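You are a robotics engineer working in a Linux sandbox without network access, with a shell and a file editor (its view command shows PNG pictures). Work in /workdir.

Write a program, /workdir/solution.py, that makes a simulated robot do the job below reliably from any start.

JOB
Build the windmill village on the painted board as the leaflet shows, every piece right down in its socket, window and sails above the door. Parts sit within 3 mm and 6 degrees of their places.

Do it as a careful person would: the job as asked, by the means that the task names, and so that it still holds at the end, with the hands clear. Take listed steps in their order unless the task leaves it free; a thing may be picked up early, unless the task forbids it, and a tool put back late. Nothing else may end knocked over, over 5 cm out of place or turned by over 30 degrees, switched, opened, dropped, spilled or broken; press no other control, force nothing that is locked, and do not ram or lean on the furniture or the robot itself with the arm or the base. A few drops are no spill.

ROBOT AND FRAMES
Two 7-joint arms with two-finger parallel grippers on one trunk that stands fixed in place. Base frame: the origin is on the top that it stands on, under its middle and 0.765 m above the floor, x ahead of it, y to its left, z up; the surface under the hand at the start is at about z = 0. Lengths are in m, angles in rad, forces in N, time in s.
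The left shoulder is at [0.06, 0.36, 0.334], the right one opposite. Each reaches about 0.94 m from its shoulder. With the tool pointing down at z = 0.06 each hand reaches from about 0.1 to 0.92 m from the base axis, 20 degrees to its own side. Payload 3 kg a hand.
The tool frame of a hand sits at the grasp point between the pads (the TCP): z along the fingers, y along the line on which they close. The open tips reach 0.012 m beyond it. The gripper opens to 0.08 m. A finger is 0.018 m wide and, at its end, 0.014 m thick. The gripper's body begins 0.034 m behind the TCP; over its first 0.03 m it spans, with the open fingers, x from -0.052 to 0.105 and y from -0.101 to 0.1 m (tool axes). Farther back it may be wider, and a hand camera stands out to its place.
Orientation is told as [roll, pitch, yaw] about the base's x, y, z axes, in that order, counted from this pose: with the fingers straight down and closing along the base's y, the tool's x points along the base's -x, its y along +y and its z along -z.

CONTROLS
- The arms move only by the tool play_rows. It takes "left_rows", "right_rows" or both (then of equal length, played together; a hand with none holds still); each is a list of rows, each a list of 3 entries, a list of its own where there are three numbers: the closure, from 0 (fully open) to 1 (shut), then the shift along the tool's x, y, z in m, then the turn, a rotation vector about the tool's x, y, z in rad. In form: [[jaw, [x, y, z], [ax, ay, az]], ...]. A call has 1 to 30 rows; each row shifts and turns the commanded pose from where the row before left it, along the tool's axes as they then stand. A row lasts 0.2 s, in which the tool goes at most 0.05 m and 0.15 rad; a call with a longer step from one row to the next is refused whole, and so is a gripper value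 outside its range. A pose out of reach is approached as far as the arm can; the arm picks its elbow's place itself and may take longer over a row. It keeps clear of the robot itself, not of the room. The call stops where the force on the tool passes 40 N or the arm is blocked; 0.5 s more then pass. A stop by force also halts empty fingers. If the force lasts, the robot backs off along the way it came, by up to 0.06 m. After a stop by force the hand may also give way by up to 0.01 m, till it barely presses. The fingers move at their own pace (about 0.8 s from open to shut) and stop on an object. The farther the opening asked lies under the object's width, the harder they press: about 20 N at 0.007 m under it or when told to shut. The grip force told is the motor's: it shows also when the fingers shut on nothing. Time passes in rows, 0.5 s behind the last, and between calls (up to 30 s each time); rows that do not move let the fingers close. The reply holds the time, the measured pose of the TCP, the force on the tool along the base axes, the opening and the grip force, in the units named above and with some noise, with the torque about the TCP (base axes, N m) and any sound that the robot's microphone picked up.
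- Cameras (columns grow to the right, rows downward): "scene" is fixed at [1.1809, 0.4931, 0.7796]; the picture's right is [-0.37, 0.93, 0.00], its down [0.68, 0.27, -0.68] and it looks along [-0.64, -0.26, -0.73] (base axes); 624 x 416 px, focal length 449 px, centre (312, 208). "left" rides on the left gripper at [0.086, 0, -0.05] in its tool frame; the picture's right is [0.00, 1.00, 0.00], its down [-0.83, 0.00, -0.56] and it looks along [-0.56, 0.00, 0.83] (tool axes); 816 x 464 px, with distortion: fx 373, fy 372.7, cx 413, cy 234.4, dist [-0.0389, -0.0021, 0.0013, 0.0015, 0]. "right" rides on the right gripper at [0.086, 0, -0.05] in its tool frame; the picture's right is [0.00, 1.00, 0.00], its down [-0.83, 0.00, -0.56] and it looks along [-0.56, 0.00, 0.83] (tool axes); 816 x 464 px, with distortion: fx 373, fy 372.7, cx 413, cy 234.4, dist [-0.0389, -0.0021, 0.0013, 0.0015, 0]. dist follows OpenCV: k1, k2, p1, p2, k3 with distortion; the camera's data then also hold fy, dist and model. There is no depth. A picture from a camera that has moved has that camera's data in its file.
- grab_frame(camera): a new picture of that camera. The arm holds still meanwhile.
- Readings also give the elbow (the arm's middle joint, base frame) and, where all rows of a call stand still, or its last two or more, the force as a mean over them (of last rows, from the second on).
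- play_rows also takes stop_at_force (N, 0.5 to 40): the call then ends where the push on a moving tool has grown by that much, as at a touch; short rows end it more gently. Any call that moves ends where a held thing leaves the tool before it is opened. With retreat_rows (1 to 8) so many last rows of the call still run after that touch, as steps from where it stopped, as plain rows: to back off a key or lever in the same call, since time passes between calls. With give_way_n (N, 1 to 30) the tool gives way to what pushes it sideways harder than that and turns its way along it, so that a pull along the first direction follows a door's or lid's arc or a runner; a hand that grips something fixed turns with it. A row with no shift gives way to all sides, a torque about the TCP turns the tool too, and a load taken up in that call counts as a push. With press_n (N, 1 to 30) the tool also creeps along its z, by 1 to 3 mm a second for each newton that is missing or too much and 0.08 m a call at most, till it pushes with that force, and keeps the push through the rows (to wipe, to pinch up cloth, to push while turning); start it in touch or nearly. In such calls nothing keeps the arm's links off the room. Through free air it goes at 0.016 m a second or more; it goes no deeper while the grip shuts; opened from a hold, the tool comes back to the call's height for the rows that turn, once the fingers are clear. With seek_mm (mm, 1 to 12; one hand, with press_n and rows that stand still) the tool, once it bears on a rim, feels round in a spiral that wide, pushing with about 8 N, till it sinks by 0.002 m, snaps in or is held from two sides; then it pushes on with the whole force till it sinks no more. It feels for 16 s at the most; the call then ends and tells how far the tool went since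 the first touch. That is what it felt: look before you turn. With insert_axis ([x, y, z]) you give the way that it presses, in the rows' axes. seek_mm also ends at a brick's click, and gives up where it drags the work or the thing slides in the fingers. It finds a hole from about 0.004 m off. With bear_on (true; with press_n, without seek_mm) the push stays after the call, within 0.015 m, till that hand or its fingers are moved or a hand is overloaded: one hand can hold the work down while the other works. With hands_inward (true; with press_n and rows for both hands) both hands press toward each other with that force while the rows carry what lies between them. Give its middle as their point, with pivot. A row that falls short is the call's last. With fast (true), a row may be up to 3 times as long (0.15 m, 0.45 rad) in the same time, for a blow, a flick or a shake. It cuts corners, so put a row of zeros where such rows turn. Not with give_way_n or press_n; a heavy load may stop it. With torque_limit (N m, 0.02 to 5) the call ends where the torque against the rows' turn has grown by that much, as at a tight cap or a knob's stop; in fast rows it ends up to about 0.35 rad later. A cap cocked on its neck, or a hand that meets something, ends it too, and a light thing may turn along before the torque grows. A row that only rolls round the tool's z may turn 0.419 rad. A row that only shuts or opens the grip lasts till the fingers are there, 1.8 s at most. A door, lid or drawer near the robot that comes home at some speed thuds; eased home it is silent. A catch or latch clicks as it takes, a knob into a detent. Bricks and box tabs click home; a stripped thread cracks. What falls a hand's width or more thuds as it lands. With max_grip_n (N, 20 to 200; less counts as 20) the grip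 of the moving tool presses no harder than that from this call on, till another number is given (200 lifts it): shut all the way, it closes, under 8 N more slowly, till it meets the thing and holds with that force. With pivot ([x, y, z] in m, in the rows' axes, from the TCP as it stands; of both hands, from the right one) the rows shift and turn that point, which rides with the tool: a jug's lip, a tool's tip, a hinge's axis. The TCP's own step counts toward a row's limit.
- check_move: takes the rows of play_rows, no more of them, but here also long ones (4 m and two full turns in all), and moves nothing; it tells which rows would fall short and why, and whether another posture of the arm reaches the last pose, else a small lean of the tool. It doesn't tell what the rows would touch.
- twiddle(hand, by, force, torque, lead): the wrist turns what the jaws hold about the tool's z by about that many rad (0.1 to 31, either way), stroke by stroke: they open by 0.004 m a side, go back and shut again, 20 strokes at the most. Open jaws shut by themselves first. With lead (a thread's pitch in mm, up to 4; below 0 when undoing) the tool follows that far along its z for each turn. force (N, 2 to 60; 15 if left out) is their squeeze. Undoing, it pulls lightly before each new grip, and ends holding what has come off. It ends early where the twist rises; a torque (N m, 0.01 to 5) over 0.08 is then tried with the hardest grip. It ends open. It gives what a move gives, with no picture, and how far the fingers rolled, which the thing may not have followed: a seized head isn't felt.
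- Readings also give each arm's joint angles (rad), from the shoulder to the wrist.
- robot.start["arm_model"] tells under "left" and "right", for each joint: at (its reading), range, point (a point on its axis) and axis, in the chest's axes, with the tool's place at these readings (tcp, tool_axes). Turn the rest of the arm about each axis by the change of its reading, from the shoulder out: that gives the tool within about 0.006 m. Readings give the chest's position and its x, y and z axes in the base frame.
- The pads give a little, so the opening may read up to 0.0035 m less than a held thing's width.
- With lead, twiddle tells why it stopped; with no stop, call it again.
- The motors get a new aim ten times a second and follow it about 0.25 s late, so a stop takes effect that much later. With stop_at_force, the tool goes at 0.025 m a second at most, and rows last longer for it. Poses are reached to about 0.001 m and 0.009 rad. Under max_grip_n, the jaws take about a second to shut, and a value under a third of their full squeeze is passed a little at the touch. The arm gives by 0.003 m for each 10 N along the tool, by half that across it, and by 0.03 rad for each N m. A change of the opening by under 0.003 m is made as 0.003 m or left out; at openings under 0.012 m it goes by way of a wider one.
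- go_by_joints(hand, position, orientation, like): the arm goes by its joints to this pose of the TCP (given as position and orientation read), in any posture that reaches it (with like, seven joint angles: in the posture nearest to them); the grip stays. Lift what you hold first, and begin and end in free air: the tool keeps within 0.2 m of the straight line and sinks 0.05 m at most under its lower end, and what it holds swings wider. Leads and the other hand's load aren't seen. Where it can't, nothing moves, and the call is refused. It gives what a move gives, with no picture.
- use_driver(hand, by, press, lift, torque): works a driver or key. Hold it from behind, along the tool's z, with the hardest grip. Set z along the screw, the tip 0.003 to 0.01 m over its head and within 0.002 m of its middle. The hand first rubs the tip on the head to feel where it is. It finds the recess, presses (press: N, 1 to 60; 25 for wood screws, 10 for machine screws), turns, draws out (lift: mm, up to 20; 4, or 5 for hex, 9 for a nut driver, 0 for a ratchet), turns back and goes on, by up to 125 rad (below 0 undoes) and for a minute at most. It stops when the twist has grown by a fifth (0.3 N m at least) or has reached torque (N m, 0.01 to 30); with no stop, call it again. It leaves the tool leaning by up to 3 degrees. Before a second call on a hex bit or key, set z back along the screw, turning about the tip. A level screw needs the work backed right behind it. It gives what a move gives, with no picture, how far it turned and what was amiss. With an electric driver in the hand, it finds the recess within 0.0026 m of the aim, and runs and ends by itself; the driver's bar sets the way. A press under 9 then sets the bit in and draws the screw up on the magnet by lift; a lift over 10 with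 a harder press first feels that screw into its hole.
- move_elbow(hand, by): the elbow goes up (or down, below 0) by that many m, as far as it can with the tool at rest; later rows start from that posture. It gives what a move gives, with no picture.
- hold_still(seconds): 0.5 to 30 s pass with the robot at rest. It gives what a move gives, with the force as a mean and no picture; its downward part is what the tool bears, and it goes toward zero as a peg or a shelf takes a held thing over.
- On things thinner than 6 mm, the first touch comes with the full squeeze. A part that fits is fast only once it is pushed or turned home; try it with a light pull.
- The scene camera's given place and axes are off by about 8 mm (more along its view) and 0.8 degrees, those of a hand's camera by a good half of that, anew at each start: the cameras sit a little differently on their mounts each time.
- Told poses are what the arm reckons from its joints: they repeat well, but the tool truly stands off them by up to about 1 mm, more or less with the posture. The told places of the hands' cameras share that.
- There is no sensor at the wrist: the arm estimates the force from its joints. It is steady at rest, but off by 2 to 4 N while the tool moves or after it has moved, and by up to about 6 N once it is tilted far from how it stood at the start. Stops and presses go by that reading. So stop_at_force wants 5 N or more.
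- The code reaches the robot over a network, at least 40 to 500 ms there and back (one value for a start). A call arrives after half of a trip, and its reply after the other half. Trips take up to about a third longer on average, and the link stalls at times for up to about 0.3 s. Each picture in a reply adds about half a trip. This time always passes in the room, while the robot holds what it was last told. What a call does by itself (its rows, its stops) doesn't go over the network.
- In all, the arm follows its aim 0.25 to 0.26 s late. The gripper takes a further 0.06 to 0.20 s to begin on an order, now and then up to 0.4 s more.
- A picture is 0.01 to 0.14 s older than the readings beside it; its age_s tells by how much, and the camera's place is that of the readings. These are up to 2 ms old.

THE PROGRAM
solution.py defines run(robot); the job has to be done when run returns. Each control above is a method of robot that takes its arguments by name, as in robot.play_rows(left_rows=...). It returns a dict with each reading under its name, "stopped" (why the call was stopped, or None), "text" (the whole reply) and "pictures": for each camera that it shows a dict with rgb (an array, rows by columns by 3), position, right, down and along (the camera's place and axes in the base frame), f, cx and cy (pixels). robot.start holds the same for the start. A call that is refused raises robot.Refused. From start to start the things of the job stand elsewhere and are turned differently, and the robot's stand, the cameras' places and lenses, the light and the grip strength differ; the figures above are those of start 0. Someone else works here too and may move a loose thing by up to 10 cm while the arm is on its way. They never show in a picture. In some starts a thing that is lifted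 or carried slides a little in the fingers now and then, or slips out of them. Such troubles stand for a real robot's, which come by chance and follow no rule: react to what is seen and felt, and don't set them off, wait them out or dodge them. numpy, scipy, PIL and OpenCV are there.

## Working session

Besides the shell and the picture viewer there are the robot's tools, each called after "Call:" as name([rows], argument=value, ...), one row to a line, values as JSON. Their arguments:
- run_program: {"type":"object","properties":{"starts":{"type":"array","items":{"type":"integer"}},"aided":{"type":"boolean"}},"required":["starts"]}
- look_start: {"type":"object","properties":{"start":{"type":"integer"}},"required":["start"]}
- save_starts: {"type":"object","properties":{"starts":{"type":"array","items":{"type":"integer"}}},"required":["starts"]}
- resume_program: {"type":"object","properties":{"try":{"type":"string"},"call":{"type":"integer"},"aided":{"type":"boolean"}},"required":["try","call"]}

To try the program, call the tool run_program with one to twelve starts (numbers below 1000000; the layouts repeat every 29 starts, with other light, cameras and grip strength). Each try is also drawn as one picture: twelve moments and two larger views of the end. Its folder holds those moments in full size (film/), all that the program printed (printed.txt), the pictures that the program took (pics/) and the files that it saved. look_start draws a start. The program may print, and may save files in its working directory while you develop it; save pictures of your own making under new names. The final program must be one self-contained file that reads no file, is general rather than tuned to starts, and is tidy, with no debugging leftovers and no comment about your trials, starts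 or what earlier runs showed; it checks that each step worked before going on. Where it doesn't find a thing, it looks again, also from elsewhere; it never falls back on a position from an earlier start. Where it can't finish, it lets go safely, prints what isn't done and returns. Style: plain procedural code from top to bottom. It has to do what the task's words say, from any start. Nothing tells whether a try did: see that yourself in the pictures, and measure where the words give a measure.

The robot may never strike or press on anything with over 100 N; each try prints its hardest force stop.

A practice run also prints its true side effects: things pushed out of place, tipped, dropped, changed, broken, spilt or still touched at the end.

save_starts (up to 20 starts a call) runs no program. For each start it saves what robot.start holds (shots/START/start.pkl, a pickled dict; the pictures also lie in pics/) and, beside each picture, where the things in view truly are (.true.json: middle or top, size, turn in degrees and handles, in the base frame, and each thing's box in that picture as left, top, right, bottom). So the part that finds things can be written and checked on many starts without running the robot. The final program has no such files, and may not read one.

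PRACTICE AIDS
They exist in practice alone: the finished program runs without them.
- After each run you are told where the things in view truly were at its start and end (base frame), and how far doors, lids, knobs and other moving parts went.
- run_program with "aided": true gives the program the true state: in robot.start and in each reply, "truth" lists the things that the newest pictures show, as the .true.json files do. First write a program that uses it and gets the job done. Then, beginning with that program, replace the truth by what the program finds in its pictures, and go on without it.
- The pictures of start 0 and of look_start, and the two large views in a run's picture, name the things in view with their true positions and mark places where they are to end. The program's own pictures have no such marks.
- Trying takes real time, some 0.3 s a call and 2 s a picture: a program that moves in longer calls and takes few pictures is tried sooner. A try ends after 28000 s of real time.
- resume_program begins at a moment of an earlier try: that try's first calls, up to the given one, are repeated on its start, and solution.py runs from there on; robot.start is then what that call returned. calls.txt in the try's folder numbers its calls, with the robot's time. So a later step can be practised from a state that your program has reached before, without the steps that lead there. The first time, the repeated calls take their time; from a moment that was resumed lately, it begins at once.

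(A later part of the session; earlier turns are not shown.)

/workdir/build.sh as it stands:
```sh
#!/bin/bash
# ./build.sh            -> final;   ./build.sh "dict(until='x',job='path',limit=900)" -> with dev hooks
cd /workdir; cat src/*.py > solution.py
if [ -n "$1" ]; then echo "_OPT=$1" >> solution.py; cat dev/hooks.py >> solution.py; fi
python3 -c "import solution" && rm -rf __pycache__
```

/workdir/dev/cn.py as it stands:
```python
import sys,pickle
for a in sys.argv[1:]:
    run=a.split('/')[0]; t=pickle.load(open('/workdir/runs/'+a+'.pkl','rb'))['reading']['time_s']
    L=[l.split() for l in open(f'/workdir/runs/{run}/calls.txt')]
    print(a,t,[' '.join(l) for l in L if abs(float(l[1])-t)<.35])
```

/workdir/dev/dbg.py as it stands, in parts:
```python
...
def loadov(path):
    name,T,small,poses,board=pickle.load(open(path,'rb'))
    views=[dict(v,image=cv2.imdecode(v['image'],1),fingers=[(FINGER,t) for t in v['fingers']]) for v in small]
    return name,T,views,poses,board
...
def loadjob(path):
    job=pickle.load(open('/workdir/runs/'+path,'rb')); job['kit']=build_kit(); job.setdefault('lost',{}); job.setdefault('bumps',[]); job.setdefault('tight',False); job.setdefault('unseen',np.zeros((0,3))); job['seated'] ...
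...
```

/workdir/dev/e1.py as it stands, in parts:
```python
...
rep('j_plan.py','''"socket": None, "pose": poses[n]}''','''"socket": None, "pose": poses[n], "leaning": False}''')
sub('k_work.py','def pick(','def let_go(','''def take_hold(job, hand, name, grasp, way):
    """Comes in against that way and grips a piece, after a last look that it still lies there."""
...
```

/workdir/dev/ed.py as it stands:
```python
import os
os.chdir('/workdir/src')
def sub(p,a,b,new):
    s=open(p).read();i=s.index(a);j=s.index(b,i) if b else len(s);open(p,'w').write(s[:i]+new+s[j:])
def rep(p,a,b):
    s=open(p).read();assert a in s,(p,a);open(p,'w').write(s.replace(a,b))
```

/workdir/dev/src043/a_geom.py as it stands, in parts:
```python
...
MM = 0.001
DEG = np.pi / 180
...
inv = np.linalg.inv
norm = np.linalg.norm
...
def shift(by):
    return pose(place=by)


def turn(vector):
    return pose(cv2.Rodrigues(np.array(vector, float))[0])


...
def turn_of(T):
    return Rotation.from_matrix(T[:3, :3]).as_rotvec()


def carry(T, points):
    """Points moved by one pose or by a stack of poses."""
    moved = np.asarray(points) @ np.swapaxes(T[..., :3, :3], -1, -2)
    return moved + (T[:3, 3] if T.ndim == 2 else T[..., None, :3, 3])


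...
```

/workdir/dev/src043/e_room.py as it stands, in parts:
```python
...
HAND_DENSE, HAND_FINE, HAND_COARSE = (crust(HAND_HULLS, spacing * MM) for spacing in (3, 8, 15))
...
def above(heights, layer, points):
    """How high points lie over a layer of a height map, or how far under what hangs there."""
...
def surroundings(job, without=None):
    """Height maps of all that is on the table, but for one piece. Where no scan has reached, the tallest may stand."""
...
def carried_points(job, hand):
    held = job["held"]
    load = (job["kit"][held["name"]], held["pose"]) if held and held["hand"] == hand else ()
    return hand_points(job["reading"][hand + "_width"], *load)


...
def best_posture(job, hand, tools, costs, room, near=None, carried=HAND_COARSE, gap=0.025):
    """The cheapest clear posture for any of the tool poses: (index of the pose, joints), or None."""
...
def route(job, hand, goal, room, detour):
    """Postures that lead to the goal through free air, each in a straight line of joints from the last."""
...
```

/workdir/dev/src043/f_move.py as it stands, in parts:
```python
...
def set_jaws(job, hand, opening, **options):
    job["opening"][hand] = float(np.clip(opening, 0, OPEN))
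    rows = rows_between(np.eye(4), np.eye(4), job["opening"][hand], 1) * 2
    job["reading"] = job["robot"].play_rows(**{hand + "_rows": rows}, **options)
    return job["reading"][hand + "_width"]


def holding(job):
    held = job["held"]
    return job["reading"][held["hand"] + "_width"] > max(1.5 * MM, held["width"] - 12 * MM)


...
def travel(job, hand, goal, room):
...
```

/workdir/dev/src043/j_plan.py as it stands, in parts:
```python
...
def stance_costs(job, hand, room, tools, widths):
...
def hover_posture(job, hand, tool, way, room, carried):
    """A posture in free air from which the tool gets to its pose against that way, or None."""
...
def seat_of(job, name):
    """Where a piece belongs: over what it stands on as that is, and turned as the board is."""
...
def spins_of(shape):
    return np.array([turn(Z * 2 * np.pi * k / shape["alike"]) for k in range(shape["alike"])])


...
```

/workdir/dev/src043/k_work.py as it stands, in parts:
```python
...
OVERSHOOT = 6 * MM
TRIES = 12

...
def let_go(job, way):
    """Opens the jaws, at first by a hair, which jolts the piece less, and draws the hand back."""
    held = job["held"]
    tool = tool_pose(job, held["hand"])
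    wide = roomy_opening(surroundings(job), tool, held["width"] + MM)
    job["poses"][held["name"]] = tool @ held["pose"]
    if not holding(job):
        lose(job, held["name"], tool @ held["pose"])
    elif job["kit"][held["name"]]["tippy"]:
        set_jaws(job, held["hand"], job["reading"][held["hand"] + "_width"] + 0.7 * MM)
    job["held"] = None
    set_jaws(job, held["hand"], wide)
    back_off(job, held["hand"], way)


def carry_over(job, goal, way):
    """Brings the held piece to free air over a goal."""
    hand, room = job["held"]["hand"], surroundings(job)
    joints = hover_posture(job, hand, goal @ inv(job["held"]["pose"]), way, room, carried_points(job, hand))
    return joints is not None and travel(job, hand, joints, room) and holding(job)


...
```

```bash
cd /workdir && cat > dev/tr.py <<'E'
import sys,glob,collections,numpy as np
rows=[]
for f in glob.glob('/workdir/runs/%s_*/log.txt'%sys.argv[1]):
    for l in open(f):
        if 'TRIAL' in l:
            p=l.split('TRIAL')[1].split(None,10)
            rows.append(dict(zip('kind tilt reach mode dz dy was side t w ws'.split(),p),start=f.split('start')[1][:3]))
def tab(*keys,rows=rows):
    d=collections.defaultdict(list)
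    for r in rows: d[tuple(r[k] for k in keys)].append(r['side']=='0')
    print(keys,' '.join('%s:%d/%d'%(','.join(k),sum(v),len(v)) for k,v in sorted(d.items())))
tab('kind')
for kind in sorted({r['kind'] for r in rows}):
    R=[r for r in rows if r['kind']==kind]; print('==',kind,'w',np.percentile([float(r['w']) for r in R],[0,25,50,75,100]))
    for k in 'tilt reach mode dz dy was start'.split(): tab(k,rows=R)
E
python3 dev/tr.py 044; grep -ah "STOP\|cannot" runs/044*/log.txt | cut -c1-150 | head; grep -ah "TRIAL.*multi" runs/044_start129/log.txt | head -12; rm -rf runs/044*/pics
```

```text
('kind',) diag:92/205 eaves:72/125 gable:85/160
== diag w [63.9 64.  64.  65.1 65.5]
('tilt',) 0:20/55 15:16/25 30:25/70 45:31/55
('reach',) -6:29/70 0:18/50 4:45/85
('mode',) abs:12/28 abs2:22/45 multi:16/42 one:20/31 two:22/59
('dz',) -0.4:35/74 0.3:27/63 1.5:30/68
('dy',) -0.5:25/66 0.0:27/60 0.5:40/79
('was',) -1:29/55 0:47/98 1:16/52
('start',) 118:22/45 127:36/70 129:17/45 130:17/45
== eaves w [28.9 29.1 29.2 30.  30.1]
('tilt',) 0:17/30 15:17/30 30:13/25 45:25/40
('reach',) -6:16/40 0:34/50 4:22/35
('mode',) abs:11/23 abs2:15/27 multi:17/25 one:16/24 two:13/26
('dz',) -0.4:25/46 0.3:28/47 1.5:19/32
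('dy',) -0.5:25/45 0.0:19/38 0.5:28/42
('was',) -1:13/30 0:39/69 1:20/26
('start',) 118:19/35 127:11/20 129:21/35 130:21/35
== gable w [56.7   57.625 58.    58.1   58.4  ]
('tilt',) 0:25/45 15:10/15 30:22/40 45:28/60
('reach',) -6:22/40 0:37/70 4:26/50
('mode',) abs:17/29 abs2:21/30 multi:13/39 one:19/36 two:15/26
('dz',) -0.4:31/51 0.3:33/61 1.5:21/48
('dy',) -0.5:21/53 0.0:30/44 0.5:34/63
('was',) -1:23/36 0:39/83 1:23/41
('start',) 118:13/25 127:20/40 129:26/50 130:26/45
1140 c728    STOP play_rows stopped in row 5 (left hand): the force on the tool passed its limit at 46 N (the readings are from after the stop); the [
1141 c729    STOP play_rows stopped in row 2 (left hand): the force on the tool passed its limit at 48 N (the readings are from after the stop); the [
1897 c1437    STOP play_rows stopped in row 3 (left hand): the force on the tool passed its limit at 50 N (the readings are from after the stop); the 
1113 c787    STOP play_rows stopped in row 2 (left hand): the force on the tool passed its limit at 54 N (the readings are from after the stop); the [
 666 c378 TRIAL gable 0 0 multi 0.3 -0.5 0 -1 9 58.1 [58.1, 58.1, 58.1, 58.1, 60.9, 60.9, 60.9, 64.0]
 772 c469 TRIAL gable 0 4 multi 1.5 -0.5 0 -1 9 58.1 [58.1, 58.1, 58.1, 58.1, 60.9, 60.9, 60.9, 64.0]
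 833 c520 TRIAL eaves 45 -6 multi 1.5 0.0 1 0 0 29.4 [29.4, 29.4, 29.4, 30.4, 30.4, 33.3, 33.3, 33.3]
 936 c609 TRIAL eaves 0 4 multi -0.4 0.5 1 0 0 30.1 [30.1, 30.1, 30.1, 30.1, 32.9, 32.9, 32.9, 36.0]
 990 c658 TRIAL diag 30 4 multi 0.3 0.0 -1 0 1 65.5 [65.5, 65.5, 65.5, 65.5, 68.3, 68.3, 68.3, 71.4]
1054 c716 TRIAL gable 30 -6 multi 1.5 -0.5 -1 0 0 57.4 [57.4, 57.4, 57.7, 58.4, 58.4, 61.6, 61.6, 61.6]
1077 c738 TRIAL gable 30 -6 multi -0.4 0.0 1 -1 9 57.4 [57.4, 57.4, 57.4, 58.4, 58.4, 61.2, 61.2, 61.2]
1096 c754 TRIAL gable 30 -6 multi -0.4 0.5 -1 -1 9 57.4 [57.4, 57.4, 57.4, 58.4, 58.4, 61.6, 61.6, 61.6]
1163 c808 TRIAL diag 30 0 multi 1.5 0.0 1 -1 9 64.0 [64.0, 64.0, 64.0, 65.5, 65.5, 65.5, 68.3, 68.3]
1226 c859 TRIAL diag 45 0 multi -0.4 0.5 1 -1 9 64.0 [64.0, 64.0, 64.0, 65.5, 65.5, 65.5, 68.3, 68.3]
1257 c887 TRIAL gable 30 0 multi 1.5 0.5 0 1 9 58.1 [58.1, 58.1, 58.1, 58.1, 60.9, 60.9, 60.9, 64.0]
1313 c934 TRIAL diag 30 -6 multi -0.4 -0.5 0 -1 9 64.0 [64.0, 64.0, 64.0, 65.5, 65.5, 65.5, 68.3, 68.3]
```

```bash
cd /workdir && cat >> dev/tr.py <<'E'
def tab3(*keys,rows=rows):
    d=collections.defaultdict(list)
    for r in rows: d[tuple(r[k] for k in keys)].append(r['side'])
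    print(keys,' '.join('%s:%d/%d/%d'%(','.join(k),v.count('-1'),v.count('0'),v.count('1')) for k,v in sorted(d.items())))
if len(sys.argv)>2:
  for kind in sorted({r['kind'] for r in rows}):
    R=[r for r in rows if r['kind']==kind];print('##',kind)
    tab3('start','dy',rows=R); tab3('was',rows=R); tab3('tilt',rows=R)
  print(collections.Counter(r['t'] for r in rows))
E
python3 dev/tr.py 044 1 | sed -n '/##/,$p'; grep -ah "TRIAL" runs/044_start130/log.txt | awk '{printf "%s", (NR%5==1? "\n"$4" "$5" "$6": ":"")$11" "}'
```

```text
## diag
('start', 'dy') 118,-0.5:5/6/2 118,0.0:5/5/3 118,0.5:7/11/1 127,-0.5:7/14/6 127,0.0:6/9/4 127,0.5:5/13/6 129,-0.5:3/2/8 129,0.0:1/8/4 129,0.5:4/7/8 130,-0.5:4/3/6 130,0.0:6/5/4 130,0.5:5/9/3
('was',) -1:14/29/12 0:28/47/23 1:16/16/20
('tilt',) 0:17/20/18 15:7/16/2 30:18/25/27 45:16/31/8
## eaves
('start', 'dy') 118,-0.5:3/10/2 118,0.0:4/4/0 118,0.5:4/5/3 127,-0.5:4/4/0 127,0.0:1/1/1 127,0.5:2/6/1 129,-0.5:2/6/3 129,0.0:4/8/3 129,0.5:0/7/2 130,-0.5:2/5/4 130,0.0:3/6/3 130,0.5:0/10/2
('was',) -1:10/13/7 0:16/39/14 1:3/20/3
('tilt',) 0:8/17/5 15:7/17/6 30:7/13/5 45:7/25/8
## gable
('start', 'dy') 118,-0.5:4/2/2 118,0.0:2/4/1 118,0.5:1/7/2 127,-0.5:5/3/4 127,0.0:0/6/1 127,0.5:4/11/6 129,-0.5:5/6/6 129,0.0:2/11/3 129,0.5:3/9/5 130,-0.5:0/10/6 130,0.0:2/9/3 130,0.5:6/7/2
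('was',) -1:7/23/6 0:19/39/25 1:8/23/10
('tilt',) 0:9/25/11 15:2/10/3 30:11/22/7 45:12/28/20
Counter({'9': 195, '0': 151, '1': 56, '2': 37, '8': 22, '7': 20, '3': 5, '6': 4})

gable 30 4: -1 0 0 1 0 
diag 45 4: 0 0 0 1 -1 
eaves 0 -6: 1 0 1 0 0 
eaves 30 -6: 1 0 1 0 0 
diag 30 4: 0 1 0 1 -1 
gable 30 -6: 0 -1 0 0 0 
eaves 45 4: 0 1 0 0 0 
gable 45 4: 1 1 1 0 -1 
diag 45 4: -1 0 -1 0 0 
eaves 0 4: 0 0 -1 0 -1 
eaves 15 0: 0 1 0 -1 -1 
diag 30 0: -1 0 1 1 -1 
eaves 30 4: 1 0 0 0 0 
gable 0 -6: 1 -1 0 0 0 
gable 45 -6: 0 0 0 1 0 
gable 45 0: 0 1 0 0 0 
diag 0 -6: 1 0 -1 -1 0 
diag 30 -6: -1 0 -1 0 -1 
gable 30 0: 0 0 -1 0 0 
diag 30 -6: 1 1 0 0 1 
diag 0 0: 1 1 -1 1 -1 
diag 45 4: 0 1 -1 0 -1 
gable 45 4: 0 0 1 -1 -1 
eaves 0 -6: -1 1 0 0 1 
gable 45 4: 1 -1 1 0 1 
```

```bash
cd /workdir; ls runs/043_start118/ov | awk -F_ '$1>=800 && $1<=925' | grep pkl | tr '\n' ' '; python3 dev/cn.py 043_start118/job794; sed -n '815,870p' runs/043_start118/calls.txt | awk '{printf "%s:%s ", $1,$4}'; echo; sed -n 62,182p src/f_move.py
```

```text
0802_look_stonebridge.pkl 0816_held_stonebridge.pkl 0823_held_stonebridge.pkl 0833_look_stonebridge.pkl 0848_held_stonebridge.pkl 0852_held_stonebridge.pkl 0862_look_stonebridge.pkl 0877_held_stonebridge.pkl 0881_held_stonebridge.pkl 0891_look_stonebridge.pkl 0906_held_stonebridge.pkl 0911_held_stonebridge.pkl 0915_held_stonebridge.pkl 0918_held_stonebridge.pkl 043_start118/job794 1186.0 ['807 1186.0 s hold_still', '808 1186.3 s grab_frame']
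815:hold_still 816:grab_frame 817:check_move 818:check_move 819:check_move 820:check_move 821:check_move 822:check_move 823:check_move 824:check_move 825:play_rows 826:go_by_joints 827:go_by_joints 828:go_by_joints 829:check_move 830:hold_still 831:grab_frame 832:play_rows 833:play_rows 834:play_rows 835:hold_still 836:grab_frame 837:play_rows 838:hold_still 839:grab_frame 840:play_rows 841:go_by_joints 842:go_by_joints 843:go_by_joints 844:go_by_joints 845:hold_still 846:grab_frame 847:play_rows 848:play_rows 849:play_rows 850:play_rows 851:go_by_joints 852:hold_still 853:grab_frame 854:go_by_joints 855:hold_still 856:grab_frame 857:play_rows 858:go_by_joints 859:check_move 860:hold_still 861:grab_frame 862:play_rows 863:play_rows 864:play_rows 865:play_rows 866:play_rows 867:play_rows 868:hold_still 869:grab_frame 870:play_rows 
def go_to(job, hand, joints):
    """One move by the joints; False if it was stopped."""
    T = tool_at(hand, joints)
    angles = Rotation.from_matrix(T[:3, :3] @ FINGERS_DOWN).as_euler("xyz")
    job["reading"] = job["robot"].go_by_joints(hand=hand, position=T[:3, 3].tolist(), orientation=angles.tolist(),
                                               like=joints.tolist())
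    job["aim"][hand] = tool_pose(job, hand) if job["reading"]["stopped"] else T
    return not job["reading"]["stopped"]


def swing(job, hand, goal, splits=3):
    """Moves by the joints; in parts, where the tool would stray from a straight line or the robot finds no way.

    An arm that meets something goes back, and keeps away from that posture from then on."""
    start = joints_of(job, hand)
    track = tool_at(hand, np.linspace(start, goal, 15))[:, :3, 3]
    bulge = norm(track - np.linspace(track[0], track[-1], 15), axis=1).max()
    sag = min(track[0, 2], track[-1, 2]) - track[:, 2].min()
    if not splits or (bulge < 0.1 and sag < 0.02 and abs(goal - start).max() < 2.2):
        with suppress(job["robot"].Refused):
            if go_to(job, hand, goal):
                return True
            if not job["held"] or holding(job):
                job["bumps"].append(arm_balls(hand, link_frames(hand, joints_of(job, hand))))
                with suppress(job["robot"].Refused):
                    go_to(job, hand, start)
            return False
    return splits > 0 and swing(job, hand, (start + goal) / 2, splits - 1) and swing(job, hand, goal, splits - 1)


def rise_clear(job, hand, room):
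    """Lifts the tool straight up until it and its load are in free air."""
    rises = np.arange(0, 0.3, 0.01)
    tools = np.array([shift(rise * Z) @ job["aim"][hand] for rise in rises])
    first = in_free_air(tools, room, carried_points(job, hand)).argmax()
    if first:
        glide(job, hand, shift(0.01 * Z) @ tools[first])


def travel(job, hand, goal, room):
    rise_clear(job, hand, room)
    for attempt in range(3):
        stops = route(job, hand, goal, room, attempt > 0)
        if stops is None:
            return False
        if all(swing(job, hand, joints) for joints in stops):
            return True
        if job["held"] and not holding(job):
            break
    return False


def park(job, hand):
    """Folds an arm up over its pedestal, turned away from the work where there is room."""
    room = surroundings(job)
    for away in (1.0, 0.6, 0.3, 0.0, -0.4, -0.7, -1.0):
        joints = np.r_[-away, FOLDED[1:]]
        clear = arm_gap(job, hand, joints[None], room, HAND_COARSE)[0] > 0.015
        roomy = above(room["coarse"], 2, carry(tool_at(hand, joints), HAND_COARSE)).min() > 0.08
        if clear and roomy and travel(job, hand, joints, room):
            return


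def take_turn(job, hand):
    """Lets this hand work, with the other one out of its way."""
    if job["working"] != hand:
        job["working"] = hand
        park(job, HANDS[hand == "left"])


def view_of(picture, mount=np.eye(4)):
    lens = np.array([[picture["f"], 0, picture["cx"]], [0, picture.get("fy", picture["f"]), picture["cy"]], [0, 0, 1.0]])
    axes = Rotation.from_matrix(np.array([picture["right"], picture["down"], picture["along"]]).T).as_matrix()
    image = cv2.undistort(np.asarray(picture["rgb"], np.uint8), lens, np.array(picture.get("dist", np.zeros(5)), float))
    return {"image": image, "lens": lens, "pose": pose(axes, picture["position"]) @ mount,
            "gain": np.ones(3, np.float32), "fingers": []}


def snap(job, hand):
    """A picture from a hand's camera, taken with the arm at rest."""
    job["reading"] = job["robot"].hold_still(seconds=0.5)
    view = view_of(job["robot"].grab_frame(camera=hand)["pictures"][hand], job["mount"].get(hand, np.eye(4)))
    view["tool"] = tool_pose(job, hand)
    view["gain"] = job["gain"].get(hand, view["gain"])
    half = shift(Y * (job["reading"][hand + "_width"] / 2 - 0.5 * MM))
    view["fingers"] = [(FINGER, view["tool"] @ turn(Z * a) @ half) for a in (0, np.pi)]
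    return view


def bearing(azimuth, elevation):
    """The way that a camera looks, for a compass angle and an angle below the horizon (degrees)."""
    return turns(2, azimuth * DEG) @ turns(1, elevation * DEG) @ X


def bearings(elevations, every=45):
    return [bearing(a, e) for e in elevations for a in range(0, 360 if e < 90 else 1, every)]


def camera_poses(target, ways, distances, rolls=range(0, 360, 30)):
    poses = []
    for way, distance, roll in itertools.product(ways, distances, rolls):
        right = unit(np.cross(Z, way + 1e-6 * X))
        poses.append(pose(np.c_[right, np.cross(way, right), way], target - distance * way) @ turn(Z * roll * DEG))
    return np.array(poses)


def bring_camera(job, hand, cameras, costs, room):
    """Takes the hand's camera to the cheapest of these poses that the arm can get to."""
    tools = cameras @ inv(job["camera"][hand] @ job["mount"].get(hand, np.eye(4)))
    points = carry(tools, carried_points(job, hand))
    usable = (above(room["coarse"], 0, points).min(1) > 0.025) & (norm(tools[:, :3, 3] - SHOULDER[hand], axis=1) < 0.93)
    for _ in range(3):
        found = best_posture(job, hand, tools[usable], np.asarray(costs)[usable], room, gap=0.035)
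        if found is None:
            return False
        if travel(job, hand, found[1], room):
            return True
        usable[np.flatnonzero(usable)[found[0]]] = False
    return False
```

```bash
cd /workdir && sed -n 1,106p src/e_room.py; sed -n 115,181p src/e_room.py
```

```text
# ---------------------------------------------------------------- keeping clear of things

def crust(hulls, spacing):
    """Points on the faces and edges of convex hulls."""
    solids = [solid(hull) for hull in hulls]
    edges = [np.linspace(a, b, int(norm(b - a) / spacing) + 2) for s in solids for a, b, _, _ in s["edges"]]
    points = np.vstack([s["corners"] for s in solids] + edges + [skin_points(s, spacing)[:, :3] for s in solids])
    return points[thin_out(points, spacing)]


HAND_HULLS = [np.vstack([box((-19, 19), (-98, 98), (-34,)), box((-21, 21), (-101, 101), (-42,)),
                         box((-21, 21), (-104, 104), (-110,))]),
              box((-52, -28), (-17, 17), (-46, -86)), lathe([(34, -88), (45, -112), (45, -150)], 12),
              slab([(86, -47), (107, -66), (90, -87), (68, -68)], (-18, 18)),
              slab([(20, -86), (20, -100), (80, -80), (76, -68)], (-7, 7)), box((-28, 28), (-96, 96), (-112, -150))]
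FINGER_HULLS = [box((-9, 9), (0, 14.5), (12, -9)),
                np.vstack([box((-9, 9), (2, 15), (-9,)), box((-10.5, 10.5), (6, 27), (-24, -34))])]
HAND_DENSE, HAND_FINE, HAND_COARSE = (crust(HAND_HULLS, spacing * MM) for spacing in (3, 8, 15))
FINGER_FINE, FINGER_COARSE = crust(FINGER_HULLS, 4 * MM), crust(FINGER_HULLS, 12 * MM)
FINGER = joined([solid(hull) for hull in FINGER_HULLS])
HEADROOM = 0.79  # a lamp hangs over the table
POST_BALLS = np.array([(0, 0, 0.03, 0.06), (-0.02, 0, 0.1, 0.09)] + [(0, 0, z, 0.045) for z in np.arange(0.2, 0.9, 0.06)])


def both_fingers(points, opening):
    """One finger's points as both fingers', for one opening or for an array of them."""
    moved = points + np.multiply.outer(opening / 2, Y)[..., None, :]
    return np.concatenate([moved, moved * (1, -1, 1)], -2)


def relief(points, cell, spreads, floor=0.0, hanging=np.zeros((0, 3))):
    """A height map of points, with the top and underside of hanging ones, in layers widened by so many cells."""
    both = np.vstack([points, hanging])[:, :2]
    corner = both.min(0) - (max(spreads) + 2) * cell
    heights = np.full((*(((both.max(0) - corner) / cell).astype(int) + max(spreads) + 3), 3), (floor, -9, -9), np.float32)
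    for k, some in enumerate((points, hanging, hanging * (1, 1, -1))):
        np.maximum.at(heights[..., k], tuple(((some[:, :2] - corner) / cell).astype(int).T), some[:, 2].astype(np.float32))
    discs = [(np.hypot(*np.mgrid[-n:n + 1, -n:n + 1]) < n + 0.5).astype(np.uint8) for n in spreads]
    return {"corner": corner, "cell": cell, "layers": [cv2.dilate(heights, disc) for disc in discs]}


def above(heights, layer, points):
    """How high points lie over a layer of a height map, or how far under what hangs there."""
    grid = heights["layers"][layer]
    i, j = (np.clip(((points[..., k] - heights["corner"][k]) / heights["cell"]).astype(int), 0, grid.shape[k] - 1)
            for k in (0, 1))
    z, there = points[..., 2], grid.reshape(-1, 3).take(i * grid.shape[1] + j, axis=0)
    return np.minimum(z - there[..., 0], np.maximum(z - there[..., 1], -there[..., 2] - z))


def surroundings(job, without=None):
    """Height maps of all that is on the table, but for one piece. Where no scan has reached, the tallest may stand."""
    points = [job["clutter"], job["tall"], job["unseen"] + 0.135 * Z, carry(job["board"], BOARD_POINTS)]
    points += [carry(T, job["kit"][name]["points"]) for name, T in {**job["lost"], **job["poses"]}.items() if name != without]
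    points = np.vstack(points)
    return {"fine": relief(points, 2 * MM, (0, 1, 3, 6), hanging=job["hanging"]),
            "coarse": relief(points, 10 * MM, (2, 5, 8), hanging=job["hanging"])}


def joints_of(job, hand):
    return np.array(job["reading"][hand + "_joint angles"])


def gap_to_balls(points, middles, radii):
    """For stacks of points and of balls, the distance from each point to the nearest ball."""
    squares = ((points ** 2).sum(-1)[..., None] + (middles ** 2).sum(-1)[..., None, :]
               - 2 * points @ np.swapaxes(middles, -1, -2))
    return (np.sqrt(np.maximum(squares, 0)) - radii).min(-1)


def gap_to_robot(job, hand, points):
    """The distance from points to the pedestals of both arms, to the post and to the other arm."""
    other = HANDS[hand == "left"]
    frames = link_frames(other, joints_of(job, other))
    on_hand = [(0, -0.07, -0.07), (0, 0.07, -0.07), (0, 0, -0.04), (0.07, 0, -0.07)]
    middles = np.vstack([arm_balls(other, frames), carry(frames[6], on_hand), POST_BALLS[:, :3]])
    gap = gap_to_balls(points, middles, np.r_[ARM_BALLS[:, 4], [0.07] * 4, POST_BALLS[:, 3]] + 0.02)
    for shoulder in SHOULDER.values():
        pedestal = np.interp(points[..., 2], (0.02, 0.07, 0.2, 0.33, 0.4), (0.078, 0.092, 0.072, 0.072, -0.1))
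        gap = np.minimum(gap, norm(points[..., :2] - shoulder[:2], axis=-1) - pedestal)
    return gap


def arm_gap(job, hand, joints, room, carried):
    """For a stack of postures, the least gap between the arm and the room, or the robot and itself."""
    frames = link_frames(hand, joints)
    balls, radii = arm_balls(hand, frames), ARM_BALLS[:, 4]
    points = carry(frames[:, 6], carried)
    gaps = [above(room["coarse"], k, balls[:, 4:]) - np.sqrt(np.maximum(0, radii[4:] ** 2 - aside ** 2))
            for k, aside in enumerate((0, 0.015, 0.045))]
    gaps += [gap_to_robot(job, hand, balls[:, 5:]) - radii[5:], gap_to_robot(job, hand, points),
             gap_to_balls(points, balls[:, :12], radii[:12]),
             gap_to_balls(balls[:, 11:], balls[:, :4], radii[:4]) - radii[11:],
             HEADROOM + 0.02 - balls[..., 2] - radii, HEADROOM + 0.02 - points[..., 2]]
    gaps += [norm(balls - bumped, axis=2).max(1, keepdims=True) - 0.06 for bumped in job["bumps"]]
    return np.hstack(gaps).min(1)


def hand_points(opening, shape=None, held=None):
    """Points that cover a hand, its fingers and a piece that it holds, in the tool's frame."""
    points = [HAND_COARSE, both_fingers(FINGER_COARSE, np.float64(opening))]
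    if shape:
        points.append(carry(held, shape["points"][thin_out(shape["points"], 10 * MM)]))
    return np.vstack(points)




def best_posture(job, hand, tools, costs, room, near=None, carried=HAND_COARSE, gap=0.025):
    """The cheapest clear posture for any of the tool poses: (index of the pose, joints), or None."""
    index, joints = postures(hand, tools)
    cost = np.asarray(costs)[index] + strain(joints)
    cost += 0.2 * norm(joints - joints_of(job, hand), axis=1) if near is None else 3 * norm(joints - near, axis=1)
    order = np.argsort(cost)[:3000]
    for first in range(0, len(order), 60):
        batch = order[first:first + 60]
        clear = batch[arm_gap(job, hand, joints[batch], room, carried) > gap]
        if len(clear):
            return index[clear[0]], joints[clear[0]]
    return None


def leg_is_clear(job, hand, start, end, room, carried):
    """Whether a straight line of joints keeps its distance, or at least comes no nearer than it begins."""
    joints = np.linspace(start, end, int(norm(end - start) / 0.03) + 3)
    for every in (8, 1):
        if not in_free_air(tool_at(hand, joints[1:-1:every]), room, carried).all():
            return False
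        gaps = arm_gap(job, hand, joints[::2 * every], room, carried)
        if gaps.min() < min(0.012, gaps[0] - 0.002):
            return False
    return True


def route(job, hand, goal, room, detour):
    """Postures that lead to the goal through free air, each in a straight line of joints from the last."""
    start, carried = joints_of(job, hand), carried_points(job, hand)
    if not detour and leg_is_clear(job, hand, start, goal, room, carried):
        return [goal]
    stops = []
    for joints, rise in itertools.product((start, goal), (0.05, 0.12, 0.22)):
        T = tool_at(hand, joints)
        outward = unit((T[:3, 3] - SHOULDER[hand]) * (1, 1, 0))
        raised = np.array([shift(rise * (Z + k * outward)) @ T for k in (0, -0.5, 0.5)])
        found = best_posture(job, hand, raised, (0, 0.2, 0.2), room, joints, carried)
        if found:
            stops.append(found[1])
    for round_ in range(5):
        shares = job["chance"].random((24, 1))
        random = start + shares * (goal - start) + job["chance"].normal(0, 0.15 + 0.12 * round_, (24, 7))
        random += job["chance"].random((24, 1)) * ((0, -0.2, 0, 2.0, 0, 1.3, 0) - random) * (0, 1, 0.5, 1, 0, 1, 0)
        random = np.clip(random, JOINT_LOW + 0.1, JOINT_HIGH - 0.1)
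        tools = tool_at(hand, random)
        good = in_free_air(tools, room, carried) & (arm_gap(job, hand, random, room, carried) > 0.03)
        stops += list(random[good & (tools[:, 2, 3] < 0.65) & (tools[:, 0, 3] > 0)])
        nodes = np.array([start, goal] + stops)
        lengths = norm(nodes[:, None] - nodes, axis=2) + 0.2
        queue = [(lengths[0, k] + lengths[k, 1], [0, k]) for k in range(2, len(nodes))]
        reached = {0}
        while queue:
            queue.sort(reverse=True)
            estimate, path = queue.pop()
            last = path[-1]
            if last in reached or not leg_is_clear(job, hand, nodes[path[-2]], nodes[last], room, carried):
                continue
            if last == 1:
                return list(nodes[path[1:]])
            reached.add(last)
            queue += [(estimate - lengths[last, 1] + lengths[last, k] + lengths[k, 1], path + [k])
                      for k in range(len(nodes)) if k not in reached]
    return None
```

```bash
cd /workdir/dev && cat > t34.py <<'E'
from dbg import *
job=loadjob('043_start118/job794.pkl');hand='left';name='stone bridge';sh=job['kit'][name]
sw=np.loadtxt('/workdir/runs/043_start118/swings.txt')
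for n in (816,848,877,906):
    _,T,views,poses,board=loadov('/workdir/runs/043_start118/ov/%04d_held_stonebridge.pkl'%n)
    job['poses']=poses;job['board']=board;tool=views[0]['tool']
    held=inv(tool)@T; job['held']=dict(hand=hand,name=name,pose=held,width=.06)
    job['reading']=dict(job['reading'],left_width=.06);job['reading']['left_joint angles']=sw[sw[:,0]<n][-1,16:23]
    k=norm(sh['grasps']-inv(held),axis=(1,2)).argmin() if 0 else (norm((sh['grasps']-inv(held))[:,:3,:3],axis=(1,2))+30*norm((sh['grasps']-inv(held))[:,:3,3],axis=1)).argmin()
    d=held@sh['grasps'][k];print(n,d[:3,3]*1000,turn_of(d)/DEG)
    room=surroundings(job)
    for spin in spins_of(sh):
      for lab,G in (('real',inv(held)),('plan',sh['grasps'][k])):
        tl=seat_of(job,name)@spin@G
        there = best_posture(job, hand, tl[None], [0], room, gap=0.012)
        backed = np.array([shift(Z * d) @ tl for d in np.arange(0.03, 0.26, 0.01)])
        hv=hover_posture(job,hand,tl,Z,room,carried_points(job,hand))
        print('  ',lab,there and there[1],'%.1f'%(1000*above(room["fine"], 1, carry(backed[:3], HAND_COARSE)).min()),hv, hv is not None and route(job,hand,hv,room,False) is not None, stance_costs(dict(job,tight=True),hand,room,tl[None],np.array([.06])))
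E
python3 t34.py
```

```text
816 [ 0.31  0.17 -0.59] [-0.2  -1.63  0.01]
   real None -8.1 None False [inf]
   plan None -22.3 None False [inf]
   real None 77.2 None False [1.88]
   plan [ 0.57  0.4  -0.2   2.5   0.77  0.29 -1.93] 77.5 [ 0.6   0.3  -0.25  2.53  0.64  0.33 -1.82] True [1.16]
848 [ 0.27  0.18 -0.98] [-0.15 -1.68  0.05]
   real None -8.6 None False [inf]
   plan None -22.3 None False [inf]
   real None 76.9 None False [1.88]
   plan [ 0.57  0.4  -0.2   2.5   0.77  0.29 -1.93] 77.5 [ 0.6   0.3  -0.25  2.53  0.64  0.33 -1.82] True [1.16]
877 [ 0.54  0.01 -0.02] [-0.41 -1.39  0.46]
   real None -7.2 None False [inf]
   plan None -22.3 None False [inf]
   real None 77.3 None False [1.85]
   plan [ 0.57  0.4  -0.2   2.5   0.77  0.29 -1.93] 77.5 [ 0.6   0.3  -0.25  2.53  0.64  0.33 -1.82] True [1.16]
906 [ 1.22  0.33 -0.23] [-0.18 -0.83 -0.28]
   real [ 0.61  0.4  -0.24  2.49  0.85  0.3   1.14] 56.5 [ 0.65  0.31 -0.3   2.53  0.72  0.34  1.25] True [1.88]
   plan [ 0.6   0.4  -0.23  2.49  0.8   0.29  1.19] 54.4 [ 0.64  0.3  -0.28  2.53  0.66  0.34  1.31] True [1.19]
   real None -39.8 None False [inf]
   plan None -22.3 None False [inf]
```

```bash
cd /workdir/dev && python3 - <<'E'
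from ed import *
rep('k_work.py','''    """Brings the held piece to free air over a goal."""
    hand, room = job["held"]["hand"], surroundings(job)
    joints = hover_posture(job, hand, goal @ inv(job["held"]["pose"]), way, room, carried_points(job, hand))
    return joints is not None and travel(job, hand, joints, room) and holding(job)
''','''    """Brings the held piece to free air over a goal, allowing that it has turned a little in the fingers."""
    hand, room = job["held"]["hand"], surroundings(job)
    for lean in (0, 2 * DEG, -2 * DEG):
        tool = goal @ inv(job["held"]["pose"]) @ turn(Y * lean)
        joints = hover_posture(job, hand, tool, way, room, carried_points(job, hand))
        if joints is not None:
            return travel(job, hand, joints, room) and holding(job)
    return False
''')
rep('k_work.py','''    """Opens the jaws, at first by a hair, which jolts the piece less, and draws the hand back."""
''','''    """Opens the jaws as far as there is room and draws the hand back."""
''')
rep('k_work.py','''    elif job["kit"][held["name"]]["tippy"]:
        set_jaws(job, held["hand"], job["reading"][held["hand"] + "_width"] + 0.7 * MM)
''','')
rep('k_work.py','TRIES = 12','TRIES = 20')
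E
cd ..; dev/L 043_start125 474 790 120
```

```text
 c474 look l tall cypress True 0.84 2 mid [527.2 114.7 72.9] tilt 0 err 0.1 -0.0 0.8
 c474 == short cypress
 c481 look l short cypress True 0.84 2 mid [670.7 379.8 12.3] tilt 95
 c481 plan l short cypress w 20 at [ 7.9 -2.1 72.2] tilts 20 75
 c495 PICK FAILED fit 0.86 grip 0.0139
 c501 look l short cypress True 0.85 2 mid [670.4 374.5 12.5] tilt 95
 c501 plan l short cypress w 20 at [ 7.9 -2.1 72.2] tilts 20 75
 c513 PICK FAILED fit 0.82 grip 0.0102
 c519 look l short cypress True 0.83 2 mid [672. 366.5 13. ] tilt 95
 c519 plan l short cypress w 20 at [ 6.5 -1.7 75.2] tilts 42 53
 c536 PICK FAILED fit 0.83 grip 0.0
 c546 look l short cypress False 0.55 3 mid [673.7 360.5 11.8] tilt 101
 c591 recognise 3 scans; missing []
 c597 look l short cypress True 0.83 2 mid [676.6 353.6 12.5] tilt 94
 c597 plan l rest [570.1 430. ] t98 w 26 at [ 7.9 -2.1 25.8] tilts 11 8
 c603 touch [682.5 338.6 26.4]
 c604 PICK FAILED fit 0.82 grip None
 c610 look l short cypress True 0.83 2 mid [676.3 354.4 12.6] tilt 95
 c610 plan l rest [549.1 435.6] t98 w 26 at [ 7.9 -2.1 25.8] tilts 10 8
 c618 touch [682.2 338.9 26.3]
 c619 PICK FAILED fit 0.83 grip None
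 c626 look l short cypress True 0.87 2 mid [676.3 354. 12.5] tilt 95
 c626 plan l rest [591.2 393.5] t98 w 26 at [ 7.3 -4.2 26.9] tilts 13 0
 c653 look l short cypress True 0.83 2 mid [550.1 392.6 12.4] tilt 95
 c653 plan l short cypress w 25 at [ 6.8 -3.9 53.3] tilts 28 68
 c677 touch [ 0. 0.5 -0. ]
 c685 release at -0.2 -0.4 2.8 0.0 -0.1 -105.2
 c697 look l short cypress True 0.82 2 mid [651.7 117.8 53.7] tilt 0 err 0.0 0.3 0.2
 c697 == olive tree
 c705 look l olive tree True 0.76 2 mid [244.7 154. 33.9] tilt 1
 c705 plan l olive tree w 49 at [ 0. 0. 51.] tilts 23 22
 c709 PICK FAILED fit 0.15 grip None
 c721 look l olive tree False 0.29 3 mid [241.8 157. 33.7] tilt 9
 c766 recognise 3 scans; missing []
 c780 look l olive tree True 0.76 3 mid [295.8 92.2 32.9] tilt 167
 c780 plan l rest [548.7 427.2] t90 w 8 at [0. 0. 9.] tilts 42 45
```

```bash
cd /workdir && rm -rf runs/043*/pics runs/037*/pics runs/04[0-2]*/pics && ./build.sh "dict(limit=1200,quiet=2,total=4200,hard=2)"
```

```text
(no output)
```

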